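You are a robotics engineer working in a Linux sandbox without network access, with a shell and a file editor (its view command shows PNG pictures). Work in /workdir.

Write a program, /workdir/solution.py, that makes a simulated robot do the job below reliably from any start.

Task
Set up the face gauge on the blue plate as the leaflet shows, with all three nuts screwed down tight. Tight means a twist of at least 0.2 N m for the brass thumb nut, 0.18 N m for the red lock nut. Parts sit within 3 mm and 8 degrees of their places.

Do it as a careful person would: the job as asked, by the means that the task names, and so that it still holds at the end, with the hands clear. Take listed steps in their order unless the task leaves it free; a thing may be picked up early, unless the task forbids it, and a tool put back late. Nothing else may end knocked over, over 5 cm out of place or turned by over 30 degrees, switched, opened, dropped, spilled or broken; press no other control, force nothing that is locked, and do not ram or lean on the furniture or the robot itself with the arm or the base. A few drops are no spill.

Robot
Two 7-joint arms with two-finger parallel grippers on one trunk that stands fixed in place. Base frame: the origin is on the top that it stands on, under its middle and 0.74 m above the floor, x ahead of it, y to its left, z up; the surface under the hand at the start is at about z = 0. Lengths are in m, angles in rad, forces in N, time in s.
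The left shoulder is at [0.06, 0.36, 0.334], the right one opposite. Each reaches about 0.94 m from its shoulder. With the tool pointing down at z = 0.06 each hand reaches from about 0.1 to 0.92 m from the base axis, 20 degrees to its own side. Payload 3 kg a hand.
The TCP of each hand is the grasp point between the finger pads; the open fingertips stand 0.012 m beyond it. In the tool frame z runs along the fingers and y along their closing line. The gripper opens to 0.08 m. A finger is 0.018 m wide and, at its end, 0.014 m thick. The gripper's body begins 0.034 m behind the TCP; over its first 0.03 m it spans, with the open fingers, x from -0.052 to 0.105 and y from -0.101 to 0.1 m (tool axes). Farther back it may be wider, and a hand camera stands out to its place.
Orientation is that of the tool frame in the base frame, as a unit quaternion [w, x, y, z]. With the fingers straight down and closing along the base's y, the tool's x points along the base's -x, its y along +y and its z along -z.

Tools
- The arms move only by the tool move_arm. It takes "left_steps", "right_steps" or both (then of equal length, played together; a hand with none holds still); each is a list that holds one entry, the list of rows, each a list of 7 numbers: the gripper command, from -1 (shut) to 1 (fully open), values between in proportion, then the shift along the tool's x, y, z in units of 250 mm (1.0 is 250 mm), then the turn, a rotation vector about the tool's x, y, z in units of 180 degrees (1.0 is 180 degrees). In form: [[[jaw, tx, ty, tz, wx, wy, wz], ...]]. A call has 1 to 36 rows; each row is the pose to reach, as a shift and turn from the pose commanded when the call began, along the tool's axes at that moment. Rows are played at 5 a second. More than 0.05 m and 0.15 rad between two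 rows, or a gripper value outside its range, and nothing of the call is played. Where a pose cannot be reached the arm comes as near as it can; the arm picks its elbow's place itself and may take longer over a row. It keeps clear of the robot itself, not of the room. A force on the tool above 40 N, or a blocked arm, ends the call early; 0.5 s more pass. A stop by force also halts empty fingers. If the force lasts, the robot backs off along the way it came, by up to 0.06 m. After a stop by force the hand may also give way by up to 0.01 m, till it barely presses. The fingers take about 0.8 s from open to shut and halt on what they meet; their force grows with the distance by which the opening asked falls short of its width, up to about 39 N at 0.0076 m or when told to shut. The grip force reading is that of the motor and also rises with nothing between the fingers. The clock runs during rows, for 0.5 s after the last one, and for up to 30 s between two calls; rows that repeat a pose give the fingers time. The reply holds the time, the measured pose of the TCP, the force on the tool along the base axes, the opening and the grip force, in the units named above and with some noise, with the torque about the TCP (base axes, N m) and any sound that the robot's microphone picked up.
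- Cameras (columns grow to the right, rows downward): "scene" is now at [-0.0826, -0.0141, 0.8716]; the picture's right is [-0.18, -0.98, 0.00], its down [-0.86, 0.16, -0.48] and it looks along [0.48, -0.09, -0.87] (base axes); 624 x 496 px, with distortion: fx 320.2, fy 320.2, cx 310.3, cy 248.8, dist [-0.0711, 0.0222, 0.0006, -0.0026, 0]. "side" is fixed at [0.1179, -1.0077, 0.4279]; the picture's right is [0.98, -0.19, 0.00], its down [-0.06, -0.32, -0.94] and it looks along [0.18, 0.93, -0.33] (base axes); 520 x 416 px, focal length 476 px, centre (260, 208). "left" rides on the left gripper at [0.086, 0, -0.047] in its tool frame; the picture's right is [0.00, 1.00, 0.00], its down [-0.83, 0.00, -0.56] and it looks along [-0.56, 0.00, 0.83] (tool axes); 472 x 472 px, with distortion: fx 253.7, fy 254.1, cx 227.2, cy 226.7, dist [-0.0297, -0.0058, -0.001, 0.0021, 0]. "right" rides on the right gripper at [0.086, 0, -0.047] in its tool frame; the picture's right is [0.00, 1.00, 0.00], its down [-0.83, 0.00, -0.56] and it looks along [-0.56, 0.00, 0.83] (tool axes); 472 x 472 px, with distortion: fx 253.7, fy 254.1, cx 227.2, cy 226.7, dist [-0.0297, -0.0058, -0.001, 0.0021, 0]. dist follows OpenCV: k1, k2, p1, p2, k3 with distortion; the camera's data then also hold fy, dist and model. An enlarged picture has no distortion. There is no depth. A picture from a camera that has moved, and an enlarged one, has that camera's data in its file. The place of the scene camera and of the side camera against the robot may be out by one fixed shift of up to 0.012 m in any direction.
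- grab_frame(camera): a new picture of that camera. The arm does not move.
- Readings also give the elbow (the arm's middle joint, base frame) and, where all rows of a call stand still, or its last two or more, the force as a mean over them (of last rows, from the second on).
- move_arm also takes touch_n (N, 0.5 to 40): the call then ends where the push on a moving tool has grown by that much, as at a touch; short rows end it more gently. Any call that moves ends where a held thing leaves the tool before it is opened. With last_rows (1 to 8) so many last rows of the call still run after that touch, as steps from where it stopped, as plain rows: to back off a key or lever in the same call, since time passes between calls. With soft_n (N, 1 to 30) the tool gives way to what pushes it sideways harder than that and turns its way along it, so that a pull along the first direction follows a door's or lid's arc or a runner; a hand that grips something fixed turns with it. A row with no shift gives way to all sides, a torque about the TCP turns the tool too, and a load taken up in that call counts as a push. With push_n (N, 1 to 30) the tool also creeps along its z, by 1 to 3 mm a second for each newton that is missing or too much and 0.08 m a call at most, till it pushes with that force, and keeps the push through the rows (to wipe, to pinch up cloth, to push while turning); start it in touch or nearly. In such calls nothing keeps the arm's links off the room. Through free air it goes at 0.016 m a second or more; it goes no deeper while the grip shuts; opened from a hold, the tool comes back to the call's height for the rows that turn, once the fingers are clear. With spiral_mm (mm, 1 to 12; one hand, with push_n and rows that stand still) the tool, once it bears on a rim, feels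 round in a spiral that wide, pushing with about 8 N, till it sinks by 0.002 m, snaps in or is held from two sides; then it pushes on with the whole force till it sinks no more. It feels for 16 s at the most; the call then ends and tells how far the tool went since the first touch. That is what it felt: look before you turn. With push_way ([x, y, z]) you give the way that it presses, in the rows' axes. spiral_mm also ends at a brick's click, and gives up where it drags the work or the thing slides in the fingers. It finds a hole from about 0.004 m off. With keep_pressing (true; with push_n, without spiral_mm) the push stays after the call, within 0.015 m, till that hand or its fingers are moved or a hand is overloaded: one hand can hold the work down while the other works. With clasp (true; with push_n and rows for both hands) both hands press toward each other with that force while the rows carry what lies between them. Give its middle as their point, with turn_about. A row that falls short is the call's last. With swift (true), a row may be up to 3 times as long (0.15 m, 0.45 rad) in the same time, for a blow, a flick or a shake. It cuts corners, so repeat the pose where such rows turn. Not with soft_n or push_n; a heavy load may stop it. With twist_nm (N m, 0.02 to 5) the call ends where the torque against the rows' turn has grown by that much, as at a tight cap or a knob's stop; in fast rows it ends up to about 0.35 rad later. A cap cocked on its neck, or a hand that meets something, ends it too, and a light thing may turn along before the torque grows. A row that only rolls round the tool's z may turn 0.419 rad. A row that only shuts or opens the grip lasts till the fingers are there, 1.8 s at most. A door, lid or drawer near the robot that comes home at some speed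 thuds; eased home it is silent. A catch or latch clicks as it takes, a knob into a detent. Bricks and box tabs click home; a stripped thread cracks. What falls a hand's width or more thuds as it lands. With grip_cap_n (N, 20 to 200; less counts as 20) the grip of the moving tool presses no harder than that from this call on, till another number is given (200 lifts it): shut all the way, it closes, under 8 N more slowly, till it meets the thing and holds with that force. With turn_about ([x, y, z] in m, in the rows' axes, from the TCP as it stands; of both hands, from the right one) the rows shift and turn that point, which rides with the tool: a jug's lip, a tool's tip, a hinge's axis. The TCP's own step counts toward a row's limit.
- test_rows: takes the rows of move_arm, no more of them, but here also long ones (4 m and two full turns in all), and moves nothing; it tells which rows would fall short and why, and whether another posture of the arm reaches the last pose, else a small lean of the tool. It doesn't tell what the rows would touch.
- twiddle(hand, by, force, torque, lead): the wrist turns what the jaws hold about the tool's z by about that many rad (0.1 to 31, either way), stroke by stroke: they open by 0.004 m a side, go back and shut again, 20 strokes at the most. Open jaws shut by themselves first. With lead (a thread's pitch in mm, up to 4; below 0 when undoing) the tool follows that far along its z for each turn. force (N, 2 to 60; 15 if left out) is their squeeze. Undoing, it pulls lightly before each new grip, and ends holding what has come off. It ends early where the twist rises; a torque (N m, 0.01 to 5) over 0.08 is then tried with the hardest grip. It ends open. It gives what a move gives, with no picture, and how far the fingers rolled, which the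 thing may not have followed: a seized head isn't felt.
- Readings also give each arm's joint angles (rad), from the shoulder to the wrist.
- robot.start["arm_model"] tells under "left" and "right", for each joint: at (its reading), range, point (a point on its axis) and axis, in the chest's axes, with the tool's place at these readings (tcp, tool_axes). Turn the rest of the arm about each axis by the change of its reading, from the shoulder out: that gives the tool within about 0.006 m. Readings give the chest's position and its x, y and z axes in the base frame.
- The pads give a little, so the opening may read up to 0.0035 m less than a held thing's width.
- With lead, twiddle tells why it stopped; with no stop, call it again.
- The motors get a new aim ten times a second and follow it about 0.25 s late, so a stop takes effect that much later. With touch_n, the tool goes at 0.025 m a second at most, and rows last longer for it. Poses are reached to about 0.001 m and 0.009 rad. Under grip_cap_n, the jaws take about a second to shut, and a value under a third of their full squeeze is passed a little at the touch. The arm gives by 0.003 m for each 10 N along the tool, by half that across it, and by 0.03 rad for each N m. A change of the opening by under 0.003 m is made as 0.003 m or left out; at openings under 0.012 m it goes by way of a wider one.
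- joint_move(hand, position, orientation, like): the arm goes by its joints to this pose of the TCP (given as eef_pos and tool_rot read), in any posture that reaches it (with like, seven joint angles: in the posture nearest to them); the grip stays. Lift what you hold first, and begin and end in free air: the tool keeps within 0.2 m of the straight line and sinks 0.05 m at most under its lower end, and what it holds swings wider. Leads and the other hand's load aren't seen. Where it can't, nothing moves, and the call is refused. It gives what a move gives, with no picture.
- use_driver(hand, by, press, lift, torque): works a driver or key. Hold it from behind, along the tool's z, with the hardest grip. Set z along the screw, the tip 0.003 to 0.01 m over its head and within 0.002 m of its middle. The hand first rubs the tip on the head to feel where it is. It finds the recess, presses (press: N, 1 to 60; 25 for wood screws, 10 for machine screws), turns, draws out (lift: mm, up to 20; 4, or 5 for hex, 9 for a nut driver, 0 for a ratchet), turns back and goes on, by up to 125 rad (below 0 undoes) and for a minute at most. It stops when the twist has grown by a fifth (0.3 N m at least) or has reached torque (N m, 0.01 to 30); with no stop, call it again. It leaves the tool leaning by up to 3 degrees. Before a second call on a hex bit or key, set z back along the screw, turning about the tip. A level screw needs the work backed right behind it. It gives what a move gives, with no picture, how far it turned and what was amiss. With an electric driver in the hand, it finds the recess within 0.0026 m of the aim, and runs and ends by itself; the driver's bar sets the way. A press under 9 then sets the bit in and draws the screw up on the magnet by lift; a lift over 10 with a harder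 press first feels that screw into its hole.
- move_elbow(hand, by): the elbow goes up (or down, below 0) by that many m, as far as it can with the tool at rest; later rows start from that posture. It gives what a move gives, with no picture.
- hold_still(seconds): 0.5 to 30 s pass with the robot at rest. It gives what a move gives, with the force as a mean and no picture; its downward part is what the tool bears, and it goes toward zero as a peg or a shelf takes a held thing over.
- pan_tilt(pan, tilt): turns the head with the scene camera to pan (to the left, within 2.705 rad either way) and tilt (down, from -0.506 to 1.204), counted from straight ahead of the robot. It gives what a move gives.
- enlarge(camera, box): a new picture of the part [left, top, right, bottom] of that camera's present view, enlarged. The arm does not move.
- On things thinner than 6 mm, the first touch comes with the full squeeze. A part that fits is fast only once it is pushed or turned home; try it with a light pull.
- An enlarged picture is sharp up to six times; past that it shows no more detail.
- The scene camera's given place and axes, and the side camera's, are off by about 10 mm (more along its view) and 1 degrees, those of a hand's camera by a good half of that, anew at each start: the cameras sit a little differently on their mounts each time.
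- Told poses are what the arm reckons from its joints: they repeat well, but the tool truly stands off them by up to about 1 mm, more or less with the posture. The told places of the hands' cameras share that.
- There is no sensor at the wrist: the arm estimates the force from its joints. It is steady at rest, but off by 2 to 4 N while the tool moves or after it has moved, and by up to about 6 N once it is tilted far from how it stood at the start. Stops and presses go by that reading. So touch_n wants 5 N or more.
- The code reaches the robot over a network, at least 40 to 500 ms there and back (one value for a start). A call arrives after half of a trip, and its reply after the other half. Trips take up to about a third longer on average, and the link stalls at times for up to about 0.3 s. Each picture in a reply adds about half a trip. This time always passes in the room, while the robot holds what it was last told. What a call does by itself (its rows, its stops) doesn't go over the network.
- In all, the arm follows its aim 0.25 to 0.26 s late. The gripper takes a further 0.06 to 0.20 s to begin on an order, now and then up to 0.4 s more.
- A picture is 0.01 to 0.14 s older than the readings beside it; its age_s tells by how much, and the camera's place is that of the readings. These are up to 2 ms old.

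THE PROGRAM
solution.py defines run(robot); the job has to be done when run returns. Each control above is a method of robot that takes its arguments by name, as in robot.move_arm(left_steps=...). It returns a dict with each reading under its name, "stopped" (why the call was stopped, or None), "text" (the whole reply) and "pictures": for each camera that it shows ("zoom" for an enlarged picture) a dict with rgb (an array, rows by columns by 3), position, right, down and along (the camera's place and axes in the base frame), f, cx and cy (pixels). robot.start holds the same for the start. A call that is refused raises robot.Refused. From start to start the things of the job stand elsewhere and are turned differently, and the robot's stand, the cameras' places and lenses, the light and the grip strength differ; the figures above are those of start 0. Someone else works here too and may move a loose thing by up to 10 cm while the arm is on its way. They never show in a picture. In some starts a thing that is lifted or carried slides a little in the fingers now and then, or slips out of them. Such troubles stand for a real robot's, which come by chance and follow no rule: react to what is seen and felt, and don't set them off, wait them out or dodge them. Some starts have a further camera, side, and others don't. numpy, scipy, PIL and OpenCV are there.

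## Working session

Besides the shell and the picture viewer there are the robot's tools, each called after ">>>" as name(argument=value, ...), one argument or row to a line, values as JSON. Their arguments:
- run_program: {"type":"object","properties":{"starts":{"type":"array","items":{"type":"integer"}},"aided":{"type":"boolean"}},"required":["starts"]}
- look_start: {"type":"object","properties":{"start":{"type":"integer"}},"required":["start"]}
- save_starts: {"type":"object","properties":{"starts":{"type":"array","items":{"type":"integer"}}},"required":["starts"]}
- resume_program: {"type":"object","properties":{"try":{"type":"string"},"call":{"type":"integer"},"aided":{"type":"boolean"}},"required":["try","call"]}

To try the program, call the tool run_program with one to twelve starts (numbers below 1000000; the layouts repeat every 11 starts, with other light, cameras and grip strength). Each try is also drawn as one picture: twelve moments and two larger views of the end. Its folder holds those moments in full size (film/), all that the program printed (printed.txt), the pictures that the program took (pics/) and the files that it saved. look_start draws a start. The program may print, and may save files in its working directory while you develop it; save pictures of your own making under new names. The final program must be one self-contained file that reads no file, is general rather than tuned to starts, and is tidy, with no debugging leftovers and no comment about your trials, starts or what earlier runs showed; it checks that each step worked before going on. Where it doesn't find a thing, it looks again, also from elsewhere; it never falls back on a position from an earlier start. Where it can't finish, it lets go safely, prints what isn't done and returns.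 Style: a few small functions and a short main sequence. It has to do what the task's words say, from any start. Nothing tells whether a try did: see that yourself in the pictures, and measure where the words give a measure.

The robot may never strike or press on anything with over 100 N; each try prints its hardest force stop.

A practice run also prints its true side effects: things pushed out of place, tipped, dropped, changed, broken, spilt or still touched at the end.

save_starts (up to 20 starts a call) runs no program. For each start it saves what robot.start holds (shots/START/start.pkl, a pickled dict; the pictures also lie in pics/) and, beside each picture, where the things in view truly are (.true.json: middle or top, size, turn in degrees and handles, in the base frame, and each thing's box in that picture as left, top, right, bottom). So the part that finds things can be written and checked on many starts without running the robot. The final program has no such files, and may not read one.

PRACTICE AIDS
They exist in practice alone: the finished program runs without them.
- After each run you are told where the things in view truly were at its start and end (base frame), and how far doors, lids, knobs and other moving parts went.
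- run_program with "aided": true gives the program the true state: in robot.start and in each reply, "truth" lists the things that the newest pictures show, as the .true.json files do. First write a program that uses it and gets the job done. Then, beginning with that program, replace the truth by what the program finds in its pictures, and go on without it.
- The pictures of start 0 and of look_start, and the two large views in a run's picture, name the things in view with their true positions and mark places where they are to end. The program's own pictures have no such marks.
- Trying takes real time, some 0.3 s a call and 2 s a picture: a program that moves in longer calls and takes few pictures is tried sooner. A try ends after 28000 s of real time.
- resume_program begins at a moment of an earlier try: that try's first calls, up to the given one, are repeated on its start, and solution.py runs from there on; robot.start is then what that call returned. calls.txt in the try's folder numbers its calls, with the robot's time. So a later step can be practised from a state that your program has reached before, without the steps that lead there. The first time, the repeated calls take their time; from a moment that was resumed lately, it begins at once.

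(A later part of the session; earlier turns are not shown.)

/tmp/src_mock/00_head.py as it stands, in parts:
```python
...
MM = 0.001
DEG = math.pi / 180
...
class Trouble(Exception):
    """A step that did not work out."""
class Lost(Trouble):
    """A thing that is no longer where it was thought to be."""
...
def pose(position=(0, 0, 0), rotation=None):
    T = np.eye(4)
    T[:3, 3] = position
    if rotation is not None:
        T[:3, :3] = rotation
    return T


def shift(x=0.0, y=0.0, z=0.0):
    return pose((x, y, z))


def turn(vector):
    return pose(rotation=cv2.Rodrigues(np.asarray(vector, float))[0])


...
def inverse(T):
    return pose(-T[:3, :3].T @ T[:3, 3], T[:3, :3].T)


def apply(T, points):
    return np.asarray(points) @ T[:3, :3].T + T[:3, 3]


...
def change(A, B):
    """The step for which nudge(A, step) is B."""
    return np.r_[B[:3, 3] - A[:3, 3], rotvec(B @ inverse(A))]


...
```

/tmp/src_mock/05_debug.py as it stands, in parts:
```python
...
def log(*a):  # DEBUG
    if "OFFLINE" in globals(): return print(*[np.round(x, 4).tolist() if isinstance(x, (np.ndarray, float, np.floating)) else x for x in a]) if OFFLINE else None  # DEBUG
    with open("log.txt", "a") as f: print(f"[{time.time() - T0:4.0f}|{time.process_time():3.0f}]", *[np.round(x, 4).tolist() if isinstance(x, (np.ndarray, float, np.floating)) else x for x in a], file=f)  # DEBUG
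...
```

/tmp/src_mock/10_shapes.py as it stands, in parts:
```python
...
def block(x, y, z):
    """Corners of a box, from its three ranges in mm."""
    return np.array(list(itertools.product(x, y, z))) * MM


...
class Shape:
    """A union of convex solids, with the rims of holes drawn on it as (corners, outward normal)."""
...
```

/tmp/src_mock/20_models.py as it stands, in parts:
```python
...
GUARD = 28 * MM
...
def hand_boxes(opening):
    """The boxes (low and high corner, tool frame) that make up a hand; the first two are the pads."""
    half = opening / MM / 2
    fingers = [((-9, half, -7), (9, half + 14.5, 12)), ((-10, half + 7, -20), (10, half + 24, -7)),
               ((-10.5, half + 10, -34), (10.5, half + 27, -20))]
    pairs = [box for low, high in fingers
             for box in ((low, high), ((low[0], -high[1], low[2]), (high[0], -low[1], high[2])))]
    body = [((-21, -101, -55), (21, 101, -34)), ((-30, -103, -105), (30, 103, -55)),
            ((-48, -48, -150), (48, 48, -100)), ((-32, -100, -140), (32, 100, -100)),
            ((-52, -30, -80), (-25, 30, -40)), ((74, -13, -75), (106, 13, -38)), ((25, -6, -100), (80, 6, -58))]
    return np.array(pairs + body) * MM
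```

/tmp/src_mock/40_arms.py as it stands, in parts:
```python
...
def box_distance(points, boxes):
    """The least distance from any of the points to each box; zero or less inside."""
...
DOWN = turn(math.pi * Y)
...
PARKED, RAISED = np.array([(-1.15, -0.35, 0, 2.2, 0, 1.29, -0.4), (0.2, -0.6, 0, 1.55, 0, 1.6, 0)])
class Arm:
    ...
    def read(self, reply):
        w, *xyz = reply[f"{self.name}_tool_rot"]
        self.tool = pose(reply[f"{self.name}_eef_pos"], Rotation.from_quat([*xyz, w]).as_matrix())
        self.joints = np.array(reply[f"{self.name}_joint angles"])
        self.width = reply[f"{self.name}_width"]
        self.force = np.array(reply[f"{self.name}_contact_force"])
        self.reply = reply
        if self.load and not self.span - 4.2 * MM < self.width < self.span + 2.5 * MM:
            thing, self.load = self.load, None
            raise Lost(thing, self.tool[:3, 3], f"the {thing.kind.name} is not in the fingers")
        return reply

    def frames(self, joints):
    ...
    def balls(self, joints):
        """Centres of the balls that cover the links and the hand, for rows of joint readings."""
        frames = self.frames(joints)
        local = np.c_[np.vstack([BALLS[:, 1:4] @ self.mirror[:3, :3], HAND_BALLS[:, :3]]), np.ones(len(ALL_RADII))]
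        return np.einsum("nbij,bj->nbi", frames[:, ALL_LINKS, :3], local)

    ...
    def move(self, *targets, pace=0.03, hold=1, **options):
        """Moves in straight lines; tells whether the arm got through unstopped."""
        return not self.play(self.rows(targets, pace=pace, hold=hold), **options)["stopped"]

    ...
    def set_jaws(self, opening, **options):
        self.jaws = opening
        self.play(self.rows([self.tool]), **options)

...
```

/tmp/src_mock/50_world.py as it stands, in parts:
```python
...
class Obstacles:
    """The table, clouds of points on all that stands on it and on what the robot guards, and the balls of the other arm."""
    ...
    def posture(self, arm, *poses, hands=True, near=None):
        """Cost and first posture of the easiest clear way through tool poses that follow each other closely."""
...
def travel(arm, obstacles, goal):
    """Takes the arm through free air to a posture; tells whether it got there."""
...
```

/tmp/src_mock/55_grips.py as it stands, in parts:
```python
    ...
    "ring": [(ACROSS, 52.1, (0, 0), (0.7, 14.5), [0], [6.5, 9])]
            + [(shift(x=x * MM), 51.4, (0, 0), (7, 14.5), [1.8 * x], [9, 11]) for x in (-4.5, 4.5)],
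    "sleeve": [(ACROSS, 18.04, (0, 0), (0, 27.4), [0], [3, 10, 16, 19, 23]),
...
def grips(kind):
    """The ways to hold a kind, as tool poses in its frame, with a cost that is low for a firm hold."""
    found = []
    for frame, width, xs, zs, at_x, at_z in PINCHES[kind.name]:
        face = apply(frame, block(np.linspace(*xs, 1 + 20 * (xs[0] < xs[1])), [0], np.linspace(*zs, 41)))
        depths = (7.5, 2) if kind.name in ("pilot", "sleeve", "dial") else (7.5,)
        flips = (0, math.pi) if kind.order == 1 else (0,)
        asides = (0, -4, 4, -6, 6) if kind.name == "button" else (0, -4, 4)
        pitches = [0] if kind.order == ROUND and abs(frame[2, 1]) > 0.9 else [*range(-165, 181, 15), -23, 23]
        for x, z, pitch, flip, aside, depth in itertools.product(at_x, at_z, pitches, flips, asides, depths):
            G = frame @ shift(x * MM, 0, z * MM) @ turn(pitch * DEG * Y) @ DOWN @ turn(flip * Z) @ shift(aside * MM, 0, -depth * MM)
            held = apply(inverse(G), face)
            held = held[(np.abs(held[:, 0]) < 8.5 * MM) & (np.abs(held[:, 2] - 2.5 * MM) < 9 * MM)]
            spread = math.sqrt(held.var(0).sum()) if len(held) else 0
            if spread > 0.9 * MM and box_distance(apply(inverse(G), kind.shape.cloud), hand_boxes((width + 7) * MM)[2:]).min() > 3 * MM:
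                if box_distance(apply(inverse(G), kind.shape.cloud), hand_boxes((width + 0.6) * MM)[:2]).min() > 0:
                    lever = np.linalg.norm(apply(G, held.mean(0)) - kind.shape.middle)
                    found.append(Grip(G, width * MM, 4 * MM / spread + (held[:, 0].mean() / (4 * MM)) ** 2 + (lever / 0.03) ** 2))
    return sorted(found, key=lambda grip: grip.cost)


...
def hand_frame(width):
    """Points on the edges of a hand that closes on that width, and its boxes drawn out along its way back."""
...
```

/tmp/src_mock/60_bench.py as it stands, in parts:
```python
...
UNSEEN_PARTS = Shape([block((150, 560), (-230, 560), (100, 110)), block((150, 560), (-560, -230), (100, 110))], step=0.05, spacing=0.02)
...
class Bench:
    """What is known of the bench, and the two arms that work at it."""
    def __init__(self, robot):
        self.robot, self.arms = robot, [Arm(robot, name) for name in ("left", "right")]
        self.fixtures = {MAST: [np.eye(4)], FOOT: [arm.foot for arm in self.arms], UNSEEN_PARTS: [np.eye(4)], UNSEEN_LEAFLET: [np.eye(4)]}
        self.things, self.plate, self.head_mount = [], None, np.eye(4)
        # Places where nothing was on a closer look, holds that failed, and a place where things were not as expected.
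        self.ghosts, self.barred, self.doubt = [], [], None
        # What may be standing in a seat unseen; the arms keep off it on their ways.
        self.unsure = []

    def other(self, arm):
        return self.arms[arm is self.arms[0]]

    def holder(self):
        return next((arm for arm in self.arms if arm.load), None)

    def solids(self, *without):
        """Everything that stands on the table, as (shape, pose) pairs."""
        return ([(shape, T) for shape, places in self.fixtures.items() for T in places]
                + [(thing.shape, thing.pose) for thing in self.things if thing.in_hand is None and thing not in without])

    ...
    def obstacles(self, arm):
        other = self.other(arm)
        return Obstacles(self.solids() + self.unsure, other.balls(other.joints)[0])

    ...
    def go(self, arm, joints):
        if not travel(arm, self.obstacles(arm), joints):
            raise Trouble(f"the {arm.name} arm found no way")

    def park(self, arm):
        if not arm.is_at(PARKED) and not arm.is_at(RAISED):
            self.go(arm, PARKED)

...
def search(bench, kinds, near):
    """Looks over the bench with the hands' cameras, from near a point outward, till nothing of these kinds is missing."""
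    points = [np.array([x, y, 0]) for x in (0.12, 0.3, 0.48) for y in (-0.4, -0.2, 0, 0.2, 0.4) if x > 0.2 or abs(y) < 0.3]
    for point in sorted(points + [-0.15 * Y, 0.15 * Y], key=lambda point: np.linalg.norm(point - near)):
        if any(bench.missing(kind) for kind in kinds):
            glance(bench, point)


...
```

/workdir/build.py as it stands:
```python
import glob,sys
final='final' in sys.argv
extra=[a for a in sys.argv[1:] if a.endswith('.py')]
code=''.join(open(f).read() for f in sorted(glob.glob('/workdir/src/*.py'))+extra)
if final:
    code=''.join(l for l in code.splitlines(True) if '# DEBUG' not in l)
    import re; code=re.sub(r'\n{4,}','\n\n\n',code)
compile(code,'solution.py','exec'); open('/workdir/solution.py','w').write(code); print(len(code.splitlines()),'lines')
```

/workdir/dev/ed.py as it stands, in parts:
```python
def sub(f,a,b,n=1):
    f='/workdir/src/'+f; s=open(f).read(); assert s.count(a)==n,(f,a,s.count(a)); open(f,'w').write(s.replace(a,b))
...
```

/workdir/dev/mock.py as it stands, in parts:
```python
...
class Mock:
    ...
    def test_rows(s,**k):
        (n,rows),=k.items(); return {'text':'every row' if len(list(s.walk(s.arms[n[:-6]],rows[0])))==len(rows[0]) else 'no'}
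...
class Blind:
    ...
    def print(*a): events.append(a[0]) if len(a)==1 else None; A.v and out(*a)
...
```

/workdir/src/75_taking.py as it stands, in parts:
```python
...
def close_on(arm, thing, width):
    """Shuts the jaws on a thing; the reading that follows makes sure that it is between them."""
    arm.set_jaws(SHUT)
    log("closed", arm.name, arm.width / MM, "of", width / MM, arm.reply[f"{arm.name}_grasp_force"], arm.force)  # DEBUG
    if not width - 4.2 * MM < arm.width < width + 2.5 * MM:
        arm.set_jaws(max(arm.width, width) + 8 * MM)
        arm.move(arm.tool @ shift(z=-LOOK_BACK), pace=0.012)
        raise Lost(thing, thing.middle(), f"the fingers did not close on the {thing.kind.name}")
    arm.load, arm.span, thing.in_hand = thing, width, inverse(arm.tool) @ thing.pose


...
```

```bash
cd /workdir && export OMP_NUM_THREADS=1; cat > dev/exp12.py <<'E'

def run(robot):
    import re
    bench = Bench(robot); out = []
    del bench.fixtures[UNSEEN_PARTS]; bench.fixtures[Shape([block((200, 560), (0, 400), (90, 100))], step=0.05, spacing=0.02)] = [np.eye(4)]
    for arm in bench.arms:
        arm.move(shift(z=max(0, 0.42 - arm.tool[2, 3])) @ arm.tool, pace=0.04)
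    for arm in bench.arms: bench.park(arm); arm.set_jaws(0.06)
    left, right = bench.arms
    def probes(arm, bearing, flip, leans, zs):
        d = np.array([math.cos(bearing * DEG), math.sin(bearing * DEG), 0]); c = right.foot[:3, 3] * [1, 1, 0]
        def at(r, z, lean): return pose(c + r * d + z * Z) @ turn(bearing * DEG * Z) @ turn(lean * DEG * Y) @ DOWN @ turn((0 if flip else math.pi) * Z)
        mid = leans[len(leans) // 2]
        ob = bench.obstacles(arm); found = ob.posture(arm, at(0.21, 0.13, mid), at(0.19, 0.06, mid), at(0.17, 0.02, mid))
        if not found or not travel(arm, ob, found[1]): log("skip", arm.name, bearing, flip); return
        for lean, z in itertools.product(leans, zs):
            rs = np.arange(0.19, 0.09, -0.001); gaps = np.array([ob.clouds[1][0].query(apply(at(r, z, lean), hand_frame(0.055)[0][:8 * 13]))[0].min() for r in rs])
            gaps = np.array([box_distance(apply(inverse(at(r, z, lean)), ob.clouds[1][0].data), hand_boxes(0.06)).min() - GUARD for r in rs])
            r0 = rs[np.argmax(gaps < 0)]
            steps = r0 + 0.012 - 0.001 * np.arange(32)
            poses = [at(r0 + 0.05, z + 0.05, lean), at(r0 + 0.025, z + 0.02, lean)] + [at(r, z, lean) for r in steps]
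            rows = [[0.5, *(s[:3] / 0.25).tolist(), *(s[3:] / math.pi).tolist()] for s in (change(np.eye(4), inverse(arm.tool) @ P) for P in poses)]
            try: text = robot.test_rows(**{arm.name + "_steps": [rows]})["text"]
            except robot.Refused as e: text = "refused " + str(e)
            log(arm.name, "bearing", bearing, "flip", flip, "lean", lean, "z", z, "model r", round(r0 * 1000), text[:260].replace("\n", " "))
    bench.go(right, RAISED)
    for bearing in (5, 35):
        probes(left, bearing, 0, (0, 15, 23, 27), (0.018,))
        probes(left, bearing, 1, (30, 45, 52), (0.018,))
    bench.park(left)
    for bearing in (5, 35):
        probes(right, bearing, 0, (0, 15, 23, 27), (0.018,))
        probes(right, bearing, 1, (30, 45, 52), (0.018,))
E
python build.py dev/exp12.py
```

```text
2212 lines
```

>>> run_program(
  starts=[223],
  aided=true,
)

```text
start 223: the program ran to its end; ended at 71 s after 36 calls; force stops 0; side effects: none; picture: runs/027_start223/film.png
truly, at the start (base frame, m): rest button middle [0.128, 0.251, 0.012], turned -125.0 degrees; rest button middle [0.175, 0.032, 0.006], turned 90.0 degrees; rest button middle [0.398, -0.041, 0.012], turned -115.0 degrees; centring pilot middle [0.147, 0.086, 0.012], turned 90.0 degrees; green-banded ring middle [0.181, -0.348, 0.008], turned -165.0 degrees; riser sleeve middle [0.118, 0.119, 0.014], turned 168.0 degrees; strap clamp middle [0.231, -0.138, 0.006], turned 116.0 degrees; riser sleeve middle [0.14, -0.061, 0.014], turned 137.0 degrees; strap clamp middle [0.106, 0.021, 0.006], turned 146.0 degrees; square column middle [0.259, 0.277, 0.056], turned -84.0 degrees; dial gauge middle [0.344, 0.018, 0.042], turned 131.0 degrees; brass thumb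 nut middle [0.343, -0.113, 0.008], turned -173.0 degrees; brass thumb nut middle [0.194, -0.221, 0.008], turned 96.0 degrees; red lock nut middle [0.068, -0.187, 0.008], turned -3.0 degrees; leaflet middle [0.556, -0.109, 0.133], turned -97.0 degrees; dial stand middle [0.375, 0.24, 0.025], turned -90.0 degrees
truly, at the end (base frame, m): rest button middle [0.128, 0.251, 0.012], turned -125.0 degrees; rest button middle [0.175, 0.032, 0.006], turned 90.0 degrees; rest button middle [0.398, -0.041, 0.012], turned -115.0 degrees; centring pilot middle [0.147, 0.086, 0.012], turned 90.0 degrees; green-banded ring middle [0.181, -0.348, 0.008], turned -165.0 degrees; riser sleeve middle [0.118, 0.119, 0.014], turned 168.0 degrees; strap clamp middle [0.231, -0.138, 0.006], turned 116.0 degrees; riser sleeve middle [0.14, -0.061, 0.014], turned 137.0 degrees; strap clamp middle [0.106, 0.021, 0.006], turned 146.0 degrees; square column middle [0.259, 0.277, 0.056], turned -84.0 degrees; dial gauge middle [0.344, 0.018, 0.042], turned 131.0 degrees; brass thumb nut middle [0.343, -0.113, 0.008], turned -173.0 degrees; brass thumb nut middle [0.194, -0.221, 0.008], turned 96.0 degrees; red lock nut middle [0.068, -0.187, 0.008], turned -3.0 degrees; leaflet middle [0.556, -0.109, 0.133], turned -97.0 degrees
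```

```bash
cd /workdir && cat runs/027_start223/log.txt | cut -c1-330
```

```text
[  25|  3] left bearing 5 flip 0 lean 0 z 0.018 model r 153 left hand would fall short: row 17, 18, 19, 20, 21, 22, 23, 24, 25, 26, 27, 28, 29, 30, 31, 32, 33, 34 (row 17: the arm would meet the robot's body; short by 0.003 m and 0.0 rad; no clear posture reaches the last pose from here; it does with the tool turned by
[  28|  4] left bearing 5 flip 0 lean 15 z 0.018 model r 141 left hand would fall short: row 19, 20, 21, 22, 23, 24, 25, 26, 27, 28, 29, 30, 31, 32, 33, 34 (row 19: the arm would meet the robot's body; short by 0.004 m and 0.0 rad; no clear posture reaches the last pose from here; it does with the tool turned by [-0.384
[  30|  5] left bearing 5 flip 0 lean 23 z 0.018 model r 133 left hand would fall short: row 19, 20, 21, 22, 23, 24, 25, 26, 27, 28, 29, 30, 31, 32, 33, 34 (row 19: the arm would meet the robot's body; short by 0.003 m and 0.0 rad; no clear posture reaches the last pose from here; it does with the tool turned by [-0.367
[  32|  6] left bearing 5 flip 0 lean 27 z 0.018 model r 129 left hand would fall short: row 20, 21, 22, 23, 24, 25, 26, 27, 28, 29, 30, 31, 32, 33, 34 (row 20: the arm would meet the robot's body; short by 0.004 m and 0.0 rad; no clear posture reaches the last pose from here; it does with the tool turned by [-0.367, 0.
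[  38|  7] left bearing 5 flip 1 lean 30 z 0.018 model r 174 left hand would fall short: row 31, 32, 33, 34 (row 31: the arm would meet the robot's body; short by 0.004 m and 0.0 rad; no clear posture reaches the last pose from here; it does with the tool turned by [-0.175, 0.175, 0.087] rad about the base axes)
[  40|  7] left bearing 5 flip 1 lean 45 z 0.018 model r 149 left hand would fall short: row 33, 34 (row 33: the arm would meet the robot's body; short by 0.004 m and 0.0 rad; no clear posture reaches the last pose from here; it does with the tool turned by [-0.14, 0.175, 0.122] rad about the base axes)
[  43|  8] left bearing 5 flip 1 lean 52 z 0.018 model r 136 left hand would fall short: row 32, 33, 34 (row 32: the arm would meet the robot's body; short by 0.003 m and 0.0 rad; no clear posture reaches the last pose from here; it does with the tool turned by [-0.122, 0.175, 0.14] rad about the base axes)
[  49|  9] left bearing 35 flip 0 lean 0 z 0.018 model r 153 left hand would fall short: row 15, 16, 17, 18, 19, 20, 21, 22, 23, 24, 25, 26, 27, 28, 29, 30, 31, 32, 33, 34 (row 15: the arm would meet the robot's body; short by 0.004 m and 0.0 rad; no clear posture reaches the last pose from here; it does with the tool t
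[  52| 10] left bearing 35 flip 0 lean 15 z 0.018 model r 141 left hand would fall short: row 16, 17, 18, 19, 20, 21, 22, 23, 24, 25, 26, 27, 28, 29, 30, 31, 32, 33, 34 (row 16: the arm would meet the robot's body; short by 0.003 m and 0.0 rad; no clear posture reaches the last pose from here; it does with the tool turne
[  54| 11] left bearing 35 flip 0 lean 23 z 0.018 model r 134 left hand would fall short: row 18, 19, 20, 21, 22, 23, 24, 25, 26, 27, 28, 29, 30, 31, 32, 33, 34 (row 18: the arm would meet the robot's body; short by 0.004 m and 0.0 rad; no clear posture reaches the last pose from here; it does with the tool turned by [-0
[  56| 11] left bearing 35 flip 0 lean 27 z 0.018 model r 130 left hand would fall short: row 18, 19, 20, 21, 22, 23, 24, 25, 26, 27, 28, 29, 30, 31, 32, 33, 34 (row 18: the arm would meet the robot's body; short by 0.003 m and 0.0 rad; no clear posture reaches the last pose from here; it does with the tool turned by [-0
[  62| 12] left bearing 35 flip 1 lean 30 z 0.018 model r 174 left hand would fall short: row 28, 29, 30, 31, 32, 33, 34 (row 28: the arm would meet the robot's body; short by 0.003 m and 0.0 rad; no clear posture reaches the last pose from here; it does with the tool turned by [-0.244, 0.052, 0.087] rad about the base a
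[  64| 13] left bearing 35 flip 1 lean 45 z 0.018 model r 149 left hand would fall short: row 31, 32, 33, 34 (row 31: the arm would meet the robot's body; short by 0.004 m and 0.0 rad; no clear posture reaches the last pose from here; it does with the tool turned by [-0.209, 0.07, 0.14] rad about the base axes)
[  66| 14] left bearing 35 flip 1 lean 52 z 0.018 model r 137 left hand would fall short: row 31, 32, 33, 34 (row 31: the arm would meet the robot's body; short by 0.003 m and 0.0 rad; no clear posture reaches the last pose from here; it does with the tool turned by [-0.192, 0.087, 0.14] rad about the base axes)
[  73| 14] skip right 5 0
[  78| 15] right bearing 5 flip 1 lean 30 z 0.018 model r 174 right hand would fall short: row 30, 31, 32, 33, 34 (row 30: the arm would meet the robot's body; short by 0.004 m and 0.0 rad; no clear posture reaches the last pose from here; it does with the tool turned by [-0.175, 0.175, 0.087] rad about the base axes)
[  80| 16] right bearing 5 flip 1 lean 45 z 0.018 model r 149 right hand would fall short: row 32, 33, 34 (row 32: the arm would meet the robot's body; short by 0.004 m and 0.0 rad; no clear posture reaches the last pose from here; it does with the tool turned by [-0.14, 0.175, 0.14] rad about the base axes)
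[  82| 17] right bearing 5 flip 1 lean 52 z 0.018 model r 136 right hand would fall short: row 32, 33, 34 (row 32: the arm would meet the robot's body; short by 0.004 m and 0.0 rad; no clear posture reaches the last pose from here; it does with the tool turned by [-0.122, 0.175, 0.14] rad about the base axes)
[  82| 17] skip right 35 0
[  85| 17] right bearing 35 flip 1 lean 30 z 0.018 model r 174 right hand would fall short: row 28, 29, 30, 31, 32, 33, 34 (row 28: the arm would meet the robot's body; short by 0.004 m and 0.0 rad; no clear posture reaches the last pose from here; it does with the tool turned by [-0.244, 0.052, 0.087] rad about the base 
[  88| 18] right bearing 35 flip 1 lean 45 z 0.018 model r 149 right hand would fall short: row 30, 31, 32, 33, 34 (row 30: the arm would meet the robot's body; short by 0.004 m and 0.0 rad; no clear posture reaches the last pose from here; it does with the tool turned by [-0.209, 0.07, 0.14] rad about the base axes)
[  90| 19] right bearing 35 flip 1 lean 52 z 0.018 model r 137 right hand would fall short: row 31, 32, 33, 34 (row 31: the arm would meet the robot's body; short by 0.004 m and 0.0 rad; no clear posture reaches the last pose from here; it does with the tool turned by [-0.192, 0.087, 0.14] rad about the base axes)
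```

```bash
cd /workdir && export OMP_NUM_THREADS=1; python - <<'E'
import pickle,glob
for n in range(76,112):
    try: v=pickle.load(open(f'runs/026_start220/view_{n:03d}.pkl','rb'))
    except Exception: break
    print(n,v['camera'],v['width'],[( [round(x,3) for x in t.get('middle',t.get('centre',[0,0,0]))] ,{k:t[k] for k in t if k in('tilt','yaw')}) for t in v['truth'] or [] if 'column' in t['name']] if n>76 else [t for t in v['truth'] if 'column' in t['name']])
E
grep -v "] check \|] found " runs/026_start220/log.txt | cut -c1-200 | grep -B4 "not in the fingers"; python dev/show.py 026 220 76 77 78 79 2>&1 | tail -3; cat dev/show.py
```

```text
76 right 0.0274 [{'name': 'square column', 'centre': [0.307, 0.102, 0.056], 'size': [0.02, 0.02, 0.101], 'yaw': -91.0, 'tilt': 0, 'foot_top_z': [0.005, 0.106]}]
77 right 0.0115 [([0.371, 0.101, 0.154], {'yaw': -90.0, 'tilt': 5})]
78 right 0.0277 [([0.182, 0.04, 0.051], {'yaw': -78.0, 'tilt': 0})]
79 right 0.0277 [([0.182, 0.04, 0.051], {'yaw': -78.0, 'tilt': 0})]
80 right 0.0199 [([0.222, 0.04, 0.115], {'yaw': -79.0, 'tilt': 0})]
81 right 0.0 [([0.279, 0.468, 0.01], {'yaw': 158.0, 'tilt': 90})]
82 left 0.0274 [([0.279, 0.468, 0.01], {'yaw': 158.0, 'tilt': 90})]
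83 left 0.0199 [([0.279, 0.467, 0.092], {'yaw': 158.0, 'tilt': 90})]
84 left 0.0199 [([0.297, -0.005, 0.225], {'yaw': -61.0, 'tilt': 47})]
85 right 0.028 [([0.297, -0.005, 0.225], {'yaw': -61.0, 'tilt': 47})]
86 right 0.0196 [([0.297, -0.005, 0.225], {'yaw': -61.0, 'tilt': 47})]
87 left 0.0277 [([0.46, 0.27, 0.01], {'yaw': 180.0, 'tilt': 90})]
88 left 0.0199 [([0.459, 0.269, 0.092], {'yaw': 180.0, 'tilt': 90})]
89 left 0.0 [([0.464, 0.301, 0.01], {'yaw': -118.0, 'tilt': 90})]
90 right 0.0266 [([0.464, 0.301, 0.01], {'yaw': -118.0, 'tilt': 90})]
91 right 0.0199 [([0.465, 0.301, 0.09], {'yaw': -119.0, 'tilt': 90})]
92 right 0.0199 [([0.294, 0.007, 0.222], {'yaw': 44.0, 'tilt': 15})]
93 left 0.028 [([0.294, 0.006, 0.222], {'yaw': 44.0, 'tilt': 15})]
94 left 0.0199 [([0.295, 0.007, 0.221], {'yaw': 44.0, 'tilt': 15})]
95 right 0.0277 [([0.459, 0.27, 0.051], {'yaw': 60.0, 'tilt': 0})]
96 right 0.0199 [([0.459, 0.27, 0.13], {'yaw': 60.0, 'tilt': 0})]
97 right 0.0199 [([0.459, 0.27, 0.13], {'yaw': 60.0, 'tilt': 0})]
98 right 0.0269 [([0.46, 0.33, 0.051], {'yaw': 60.0, 'tilt': 0})]
99 right 0.0199 [([0.46, 0.33, 0.13], {'yaw': 60.0, 'tilt': 0})]
100 left 0.0269 [([0.438, 0.281, 0.01], {'yaw': 60.0, 'tilt': 90})]
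101 left 0.0269 [([0.438, 0.281, 0.01], {'yaw': 60.0, 'tilt': 90})]
102 right 0.0269 [([0.438, 0.281, 0.01], {'yaw': 60.0, 'tilt': 90})]
103 right 0.0 [([0.443, 0.282, 0.01], {'yaw': 55.0, 'tilt': 90})]
104 right 0.028 [([0.443, 0.282, 0.01], {'yaw': 55.0, 'tilt': 90})]
105 right 0.0199 [([0.443, 0.282, 0.09], {'yaw': 55.0, 'tilt': 90})]
106 right 0.0199 [([0.296, 0.006, 0.223], {'yaw': 44.0, 'tilt': 15})]
107 left 0.0269 [([0.296, 0.006, 0.223], {'yaw': 44.0, 'tilt': 15})]
108 left 0.0199 [([0.296, 0.006, 0.222], {'yaw': 44.0, 'tilt': 15})]
[ 399| 90] closed right 6.7 of 7.9 43.4 [0.4, 0.5, 0.5]
[ 402| 90] deliver None tcp [-7.1, 0.1, -9.4] z [1.0, 0.0, -0.0] x [-0.0, -0.0, -1.0] w 8 c 0.0
[ 405| 90] in hand 22 button 0.6517 1 [0.49, 0.32, -0.22, 0.0, 0.43, 0.11]
[ 406| 90] hand over tcp [-6.8, -0.3, -8.9] z [1.0, 0.0, 0.01] x [0.0, -0.0, -1.0] w 8 c 0.0 tcp [-0.0, 0.0, 13.5] z [0.0, 0.0, -1.0] x [-1.0, 0.0, -0.0] w 12 c 1.6
[ 418| 96] TROUBLE the button is not in the fingers
--
[1513|211] hold column [0.3079, 0.1014, 0.0557] right tcp [-0.0, 0.0, 55.5] z [0.0, 0.0, -1.0] x [-1.0, 0.0, -0.0] w 20 c 1.0 0.637 0.008
[1519|213] inspect 76 column [0.71, 0.73, 0.27, 0.76, 0.72] [-0.1, 0.1, 2.0] [-0.02, 0.0, 1.0]
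[1527|214] in None [-0.25, 0.5, -0.48, -0.16, -0.3, -0.3]
[1529|214] closed right 19.9 of 19.6 42.5 [0.5, -0.2, -0.5]
[1530|214] TROUBLE the column is not in the fingers
--
[1565|220] deliver 3.363 tcp [0.1, -0.6, 55.9] z [0.0, 0.0, -1.0] x [-1.0, 0.0, -0.0] w 20 c 0.0
[1565|221] right no route [0.826, 0.038, 0.354, 2.627, -0.021, 0.482, -2.129] [0.6192, -0.1295, 0.0581, 2.725, 0.0092, 0.5411, 0.6709]
[1565|221] TROUBLE the right arm found no way
[1569|221] in hand 80 column 0.7697 1 [-0.85, -0.02, 0.14, -0.37, -0.27, 0.08]
[1581|222] TROUBLE the column is not in the fingers
--
[1733|241] deliver 8.1445 tcp [-8.5, -0.2, 50.2] z [0.71, 0.0, -0.71] x [-0.7, -0.0, -0.7] w 20 c 0.0
[1733|241] left no route [0.77, 0.3, -0.267, 2.41, -0.721, 1.007, -0.501] [-0.2846, 0.695, 1.1094, 2.5287, -0.1487, -0.2254, -0.8621]
[1733|241] TROUBLE the left arm found no way
[1736|241] in hand 88 column 0.81 1 [-0.3, -0.13, 0.28, -0.13, -0.19, -0.04]
[1739|242] TROUBLE the column is not in the fingers
--
[2106|377] hold column [0.4387, 0.2812, 0.0098] right tcp [-7.5, 0.0, 29.0] z [1.0, 0.0, 0.0] x [0.0, 0.0, -1.0] w 20 c 0.7 0.3811 0.008
[2139|378] inspect 102 column [0.63, 0.64, 0.45, 0.63] [-1.1, 0.1, -0.0] [1.0, 0.0, -0.0]
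[2148|378] in None [-0.06, -0.06, 0.12, -0.18, 0.19, -0.12]
[2149|378] closed right 19.9 of 19.6 42.8 [0.8, 1.6, 1.0]
[2153|378] TROUBLE the column is not in the fingers
# python dev/show.py RUN START N [N...] -> /tmp/s.png
exec(open('/workdir/dev/tools.py').read()); load_src()
run,start=int(sys.argv[1]),int(sys.argv[2]); d=glob.glob(f'/workdir/runs/{run:03d}_start{start}')[0]
ims=[]
for n in sys.argv[3:]:
    v=load_view(f'{d}/view_{int(n):03d}.pkl'); im=v.rgb.copy()
    if len(sys.argv)>4 and im.shape[1]>700: im=cv2.resize(im,None,fx=472/im.shape[0],fy=472/im.shape[0],interpolation=cv2.INTER_AREA)
    cv2.putText(im,n,(5,20),0,0.7,(255,255,0),2); ims.append(im)
sheet(ims,'/tmp/s.png',min(3,len(ims)))
```

```bash
cd /workdir && grep -H "in hand" runs/01[389]*/log.txt runs/02*/log.txt | python3 -c "
import sys,re,ast
n=0
for l in sys.stdin:
    m=re.search(r'runs/(\S+)/log.*in hand (\d+) (\D+) ([\d.]+) (\d+) (\[.*\])',l)
    if not m: continue
    v=ast.literal_eval(m[6]); n+=1
    if max(map(abs,v[:3]))>1.6 or max(map(abs,v[3:]))>2 or float(m[4])<0.5: print(m[1],m[2],m[3],m[4],m[5],v)
print(n)
"; grep -c "not in the fingers" runs/01[389]*/log.txt runs/02[36]*/log.txt; grep -c "] closed" runs/01[389]*/log.txt runs/02[36]*/log.txt | tr '\n' ' '; python dev/show.py 26 220 76 77 78
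```

```text
013_start10 30 sleeve 0.5775 1 [-2.79, -0.09, 1.24, -0.05, -1.29, -0.01]
013_start10 34 sleeve 0.6181 1 [-2.11, 0.51, 1.77, -0.07, 1.23, 0.01]
013_start10 56 brass nut 0.6757 37 [-2.32, 0.38, 3.34, -0.02, -0.06, 0.01]
018_start198 22 button 0.2917 37 [0.89, 0.69, -1.17, 0.79, -0.01, 0.01]
018_start198 65 clamp 0.6595 1 [1.31, 0.54, -1.66, 0.6, 0.69, 0.77]
018_start199 25 button 0.7362 37 [0.76, -0.1, 2.03, -0.07, -0.01, -0.01]
018_start199 45 clamp 0.3559 37 [-3.42, -0.06, 0.65, 0.01, -1.05, 0.39]
018_start199 46 clamp 0.3513 37 [0.7, 0.03, -0.3, 0.02, -0.74, 0.06]
018_start199 49 clamp 0.4372 37 [2.2, -0.02, 1.77, -0.08, 2.03, 0.06]
018_start199 51 clamp 0.4038 37 [0.14, 0.01, 0.31, -0.1, 1.55, -0.05]
018_start199 53 clamp 0.4166 37 [0.6, 0.0, -0.71, -0.1, 0.51, -0.13]
018_start199 55 clamp 0.4091 37 [-1.78, -0.05, -0.0, 0.19, 1.7, -0.06]
018_start199 57 clamp 0.4673 37 [-0.74, -0.03, -0.81, -0.03, 2.7, -0.18]
018_start199 59 clamp 0.4792 37 [0.52, 0.02, -0.3, 0.13, 0.02, -0.08]
018_start199 61 clamp 0.4781 37 [0.34, 0.02, -0.34, -0.04, 0.22, -0.06]
018_start199 63 clamp 0.4902 37 [0.24, -0.11, -0.22, 0.12, 0.17, 0.22]
018_start199 65 clamp 0.4793 37 [-0.48, 0.07, 0.28, -0.03, 0.03, -0.27]
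018_start199 71 clamp 0.4874 37 [0.3, -0.04, -0.31, 0.04, 0.38, 0.11]
018_start199 73 clamp 0.4638 37 [-0.34, 0.07, 0.17, -0.04, 0.21, -0.22]
018_start199 75 clamp 0.485 37 [0.28, -0.06, -0.27, -0.09, 0.33, 0.26]
018_start199 77 clamp 0.4899 37 [0.2, -0.02, -0.13, 0.09, 0.11, 0.07]
018_start199 79 clamp 0.4925 37 [-0.13, -0.02, 0.03, 0.09, 0.13, -0.04]
018_start199 81 clamp 0.4779 37 [-0.06, -0.01, -0.01, 0.03, 0.17, -0.05]
018_start199 83 clamp 0.4883 37 [0.03, -0.0, -0.05, -0.04, 0.17, 0.02]
018_start199 85 clamp 0.4659 37 [0.24, -0.01, -0.26, -0.07, 0.41, 0.02]
018_start199 87 clamp 0.4905 37 [-0.19, 0.02, 0.04, 0.06, 0.23, -0.06]
018_start199 89 clamp 0.4717 37 [0.0, 0.0, -0.05, -0.04, 0.18, 0.03]
018_start199 91 clamp 0.4766 37 [0.2, 0.02, -0.22, 0.07, 0.45, 0.0]
018_start199 92 clamp 0.4881 37 [-0.27, -0.04, 0.11, -0.02, 0.2, -0.04]
018_start199 93 clamp 0.4701 37 [0.13, -0.0, -0.07, -0.08, 0.01, 0.01]
018_start199 94 clamp 0.4734 37 [-0.07, 0.02, 0.03, -0.02, -0.01, 0.03]
018_start202 25 button 0.6701 1 [1.74, -0.1, -1.19, -0.0, 0.59, -0.29]
018_start202 56 clamp 0.676 1 [-0.48, -0.03, 2.29, -0.05, -0.19, 0.06]
019_start228 17 column 0.5711 1 [-0.26, 0.09, 1.75, -0.37, 1.6, 0.08]
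019_start230 17 column 0.6946 1 [-0.18, 0.06, 1.77, 0.07, 0.89, 0.07]
023_start225 60 brass nut 0.7564 37 [0.75, 0.01, 2.47, 0.0, 1.19, -0.02]
023_start226 63 clamp 0.7937 37 [-0.29, -0.17, 2.47, 0.12, -1.04, 0.42]
023_start226 78 column 0.7042 37 [-1.25, -0.01, 2.6, -0.13, 0.73, 0.07]
023_start226 84 dial 0.6775 37 [-0.1, 0.08, -0.36, 0.02, -3.72, 0.79]
023_start227 70 column 0.7338 1 [0.5, 0.07, 2.11, -0.28, 1.39, 0.34]
026_start220 83 column 0.6678 1 [0.72, -0.12, -1.02, 0.02, 4.85, -0.12]
026_start220 86 column 0.7465 1 [1.31, 0.03, 0.11, 0.22, 5.38, 0.12]
026_start223 15 button 0.5807 37 [0.92, 0.33, -1.02, -0.07, 4.05, 0.04]
026_start223 17 button 0.6733 1 [0.39, 0.1, -0.45, -0.1, -3.73, 0.05]
026_start223 23 button 0.6934 1 [2.08, 0.05, -0.06, 0.01, 4.27, 0.08]
026_start223 35 pilot 0.8084 1 [2.64, -0.13, 0.91, -0.11, 4.44, -0.04]
026_start228 67 column 0.7086 1 [-0.54, 0.24, 1.95, 0.06, 0.58, 0.26]
295
runs/013_start10/log.txt:1
runs/018_start198/log.txt:0
runs/018_start199/log.txt:0
runs/018_start201/log.txt:0
runs/018_start202/log.txt:4
runs/018_start203/log.txt:0
runs/018_start204/log.txt:0
runs/019_start223/log.txt:0
runs/019_start225/log.txt:0
runs/019_start228/log.txt:0
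runs/019_start230/log.txt:0
runs/023_start223/log.txt:0
runs/023_start225/log.txt:0
runs/023_start226/log.txt:1
runs/023_start227/log.txt:1
runs/026_start220/log.txt:5
runs/026_start223/log.txt:0
runs/026_start224/log.txt:0
runs/026_start228/log.txt:0
runs/013_start10/log.txt:15 runs/018_start198/log.txt:13 runs/018_start199/log.txt:9 runs/018_start201/log.txt:2 runs/018_start202/log.txt:35 runs/018_start203/log.txt:4 runs/018_start204/log.txt:0 runs/019_start223/log.txt:2 runs/019_start225/log.txt:2 runs/019_start228/log.txt:4 runs/019_start230/log.txt:3 runs/023_start223/log.txt:6 runs/023_start225/log.txt:15 runs/023_start226/log.txt:20 runs/023_start227/log.txt:15 runs/026_start220/log.txt:27 runs/026_start223/log.txt:6 runs/026_start224/log.txt:17 runs/026_start228/log.txt:16 
```

View /tmp/s.png

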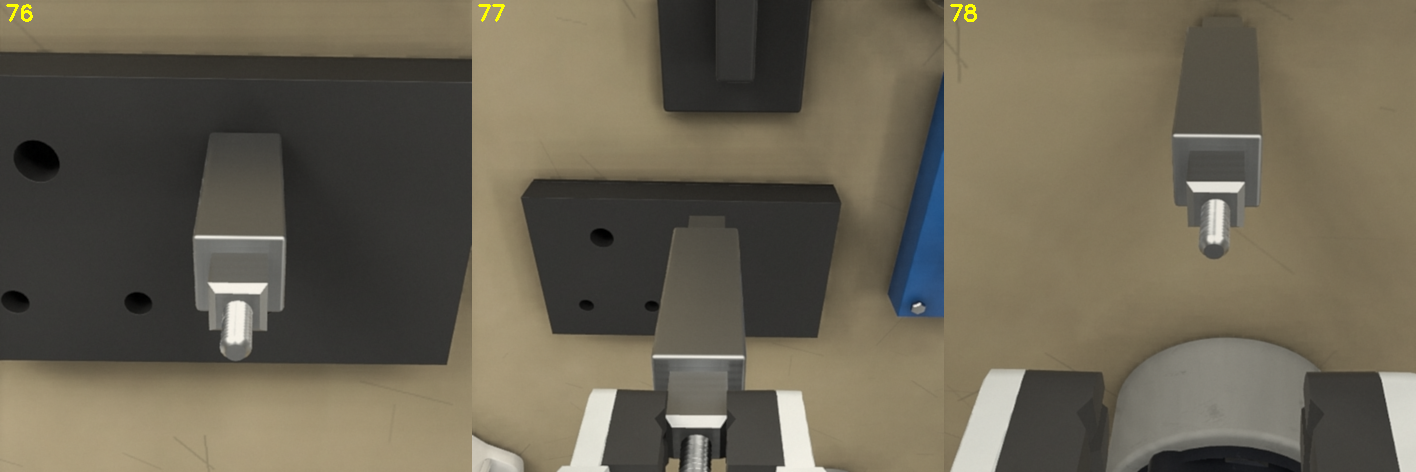

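```bash
cd /workdir && export OMP_NUM_THREADS=1; python - <<'E'
exec(open('/workdir/dev/ed.py').read())
sub('60_bench.py','return Obstacles(self.solids() + self.unsure, other.balls(other.joints)[0])','return Obstacles(self.solids() + ([] if self.holder() else self.unsure), other.balls(other.joints)[0])')
sub('60_bench.py','# What may be standing in a seat unseen; the arms keep off it on their ways.','# What may be standing in a seat unseen; the arms keep off it while they search.')
sub('40_arms.py','''        if self.load and not self.span - 4.2 * MM < self.width < self.span + 2.5 * MM:
            thing, self.load = self.load, None
            raise Lost(thing, self.tool[:3, 3], f"the {thing.kind.name} is not in the fingers")
        return reply
''','''        if self.load and self.width < 2.5 * MM:
            thing, self.load = self.load, None
            raise Lost(thing, self.tool[:3, 3], f"the {thing.kind.name} is not in the fingers")
        if self.load and not self.spans(self.span):
            self.span = self.width + MM
            raise Trouble(f"the {self.load.kind.name} has slid in the fingers")
        return reply

    def spans(self, width):
        """Whether the jaws stand as they do on a thing of that width; the pads give a little."""
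        return width - 4.2 * MM < self.width < width + 2.5 * MM
''')
sub('75_taking.py','if not width - 4.2 * MM < arm.width < width + 2.5 * MM:','if not arm.spans(width):')
sub('25_kinds.py','((74, -13, -75), (106, 13, -38)), ((25, -6, -100), (80, 6, -58))]','((25, -6, -100), (80, 6, -58)),\n            ((74, -13, -75), (95, 13, -38)), ((74, -13, -75), (106, 13, -48))]') if 'camera' and '((74, -13, -75)' in open('/workdir/src/25_kinds.py').read() else sub('20_models.py','((74, -13, -75), (106, 13, -38)), ((25, -6, -100), (80, 6, -58))]','((25, -6, -100), (80, 6, -58)),\n            ((74, -13, -75), (95, 13, -38)), ((74, -13, -75), (106, 13, -48))]')
sub('55_grips.py','''            + [(shift(x=x * MM), 51.4, (0, 0), (7, 14.5), [1.8 * x], [9, 11]) for x in (-4.5, 4.5)],''','''            + [(shift(x=x * MM), 2 * math.sqrt(26.05 ** 2 - x ** 2), (0, 0), (7, 14.5), [math.copysign(8, x)], [9, 11])
               for x in (-4.5, 4.5, -8, 8)],''')
sub('55_grips.py','[*range(-165, 181, 15), -23, 23]','[*range(-165, 181, 15), -23, 23, -50, 50]')
E
grep -n "def hand_boxes" -A14 src/*.py; python dev/t68.py runs/026_start223 237 ring
```

```text
src/20_models.py:56:def hand_boxes(opening):
src/20_models.py-57-    """The boxes (low and high corner, tool frame) that make up a hand; the first two are the pads."""
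src/20_models.py-58-    half = opening / MM / 2
src/20_models.py-59-    fingers = [((-9, half, -7), (9, half + 14.5, 12)), ((-10, half + 7, -20), (10, half + 24, -7)),
src/20_models.py-60-               ((-10.5, half + 10, -34), (10.5, half + 27, -20))]
src/20_models.py-61-    pairs = [box for low, high in fingers
src/20_models.py-62-             for box in ((low, high), ((low[0], -high[1], low[2]), (high[0], -low[1], high[2])))]
src/20_models.py-63-    body = [((-21, -101, -55), (21, 101, -34)), ((-30, -103, -105), (30, 103, -55)),
src/20_models.py-64-            ((-48, -48, -150), (48, 48, -100)), ((-32, -100, -140), (32, 100, -100)),
src/20_models.py-65-            ((-52, -30, -80), (-25, 30, -40)), ((25, -6, -100), (80, 6, -58)),
src/20_models.py-66-            ((74, -13, -75), (95, 13, -38)), ((74, -13, -75), (106, 13, -48))]
src/20_models.py-67-    return np.array(pairs + body) * MM
[array([0.06  , 0.3601, 0.001 ]), array([ 0.06  , -0.3599,  0.001 ])]
[ 0.17945208 -0.3469456   0.00762392]
-19 left 0 [-0.  0. -1.] [ 1.  0. -0.] hand -19 [ 27. -14. 199. 422.  -2.] [-2.41 -1.3  -2.18  1.34 -1.11  1.07 -1.28] sq inf False gc 5.9
-4 left 15 [-0.3  0.  -1. ] [ 1.   0.  -0.3] hand -4 [ 64.  24. 200. 460.  13.] [-2.58 -1.65 -1.77  1.25 -1.32  1.3  -1.38] sq inf True gc 6.8
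4 left 23 [-0.4  0.  -0.9] [ 0.9  0.  -0.4] hand 4 [ 82.  38. 201. 471.  22.] [ 0.57  1.64  1.34  1.2  -1.14  1.27 -1.48] sq 1.7 True gc 7.4
3 left 30 [-0.4 -0.2 -0.9] [ 0.7  0.4 -0.5] hand 3 [ 88.  55. 194. 483.  29.] [-2.74 -1.54 -1.96  1.5  -1.05  0.84 -0.98] sq 2.8 True gc 8.2
-7 left 45 [-0.4 -0.6 -0.7] [-0.4 -0.6  0.7] hand -7 [ 59.  26. 178. 420.   7.] [-2.51 -1.15 -2.33  1.82  0.33 -0.03  1.62] sq inf True gc 5.7
-11 left 50 [-0.8  0.  -0.6] [-0.6 -0.   0.8] hand -11 [ 57.  57. 202. 471.   1.] [-2.48 -1.63 -1.96  0.97 -0.48  1.32  1.32] sq inf False gc 2.2
-19 right 0 [-0.  0. -1.] [ 1.  0. -0.] hand -19 [ 27. -14. -11. 801. 348.] [-2.19 -0.3   2.76  3.01  2.5   0.19  1.22] sq inf False gc 5.9
-4 right 15 [-0.3  0.  -1. ] [ 1.   0.  -0.3] hand -4 [ 64.  24.  13. 897. 480.] [-0.11  0.46  0.31  2.77  2.71 -0.21  0.62] sq inf True gc 6.8
4 right 23 [-0.4  0.  -0.9] [ 0.9  0.  -0.4] hand 4 [ 82.  43.  22. 782. 395.] [ 0.73  0.71 -0.83  2.78 -2.07 -0.55 -1.18] sq 1.7 False gc 7.4
3 right 30 [-0.4 -0.2 -0.9] [ 0.7  0.4 -0.5] hand 3 [ 80.  55.  29. 764. 366.] [ 0.69  0.67 -0.41  2.58 -2.84 -0.48 -0.53] sq 2.8 False gc 8.2
-6 right 45 [-0.5  0.5 -0.7] [-0.5  0.5  0.7] hand -6 [ 66.  60.   7. 869. 450.] [ 0.42  0.34 -0.55  2.95  0.87  0.83 -0.28] sq inf True gc 5.7
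-11 right 50 [-0.8  0.  -0.6] [-0.6 -0.   0.8] hand -11 [ 57.  57.   1. 807. 380.] [-2.4  -0.39  2.63  2.89  0.44  0.84 -0.28] sq inf False gc 2.2
```

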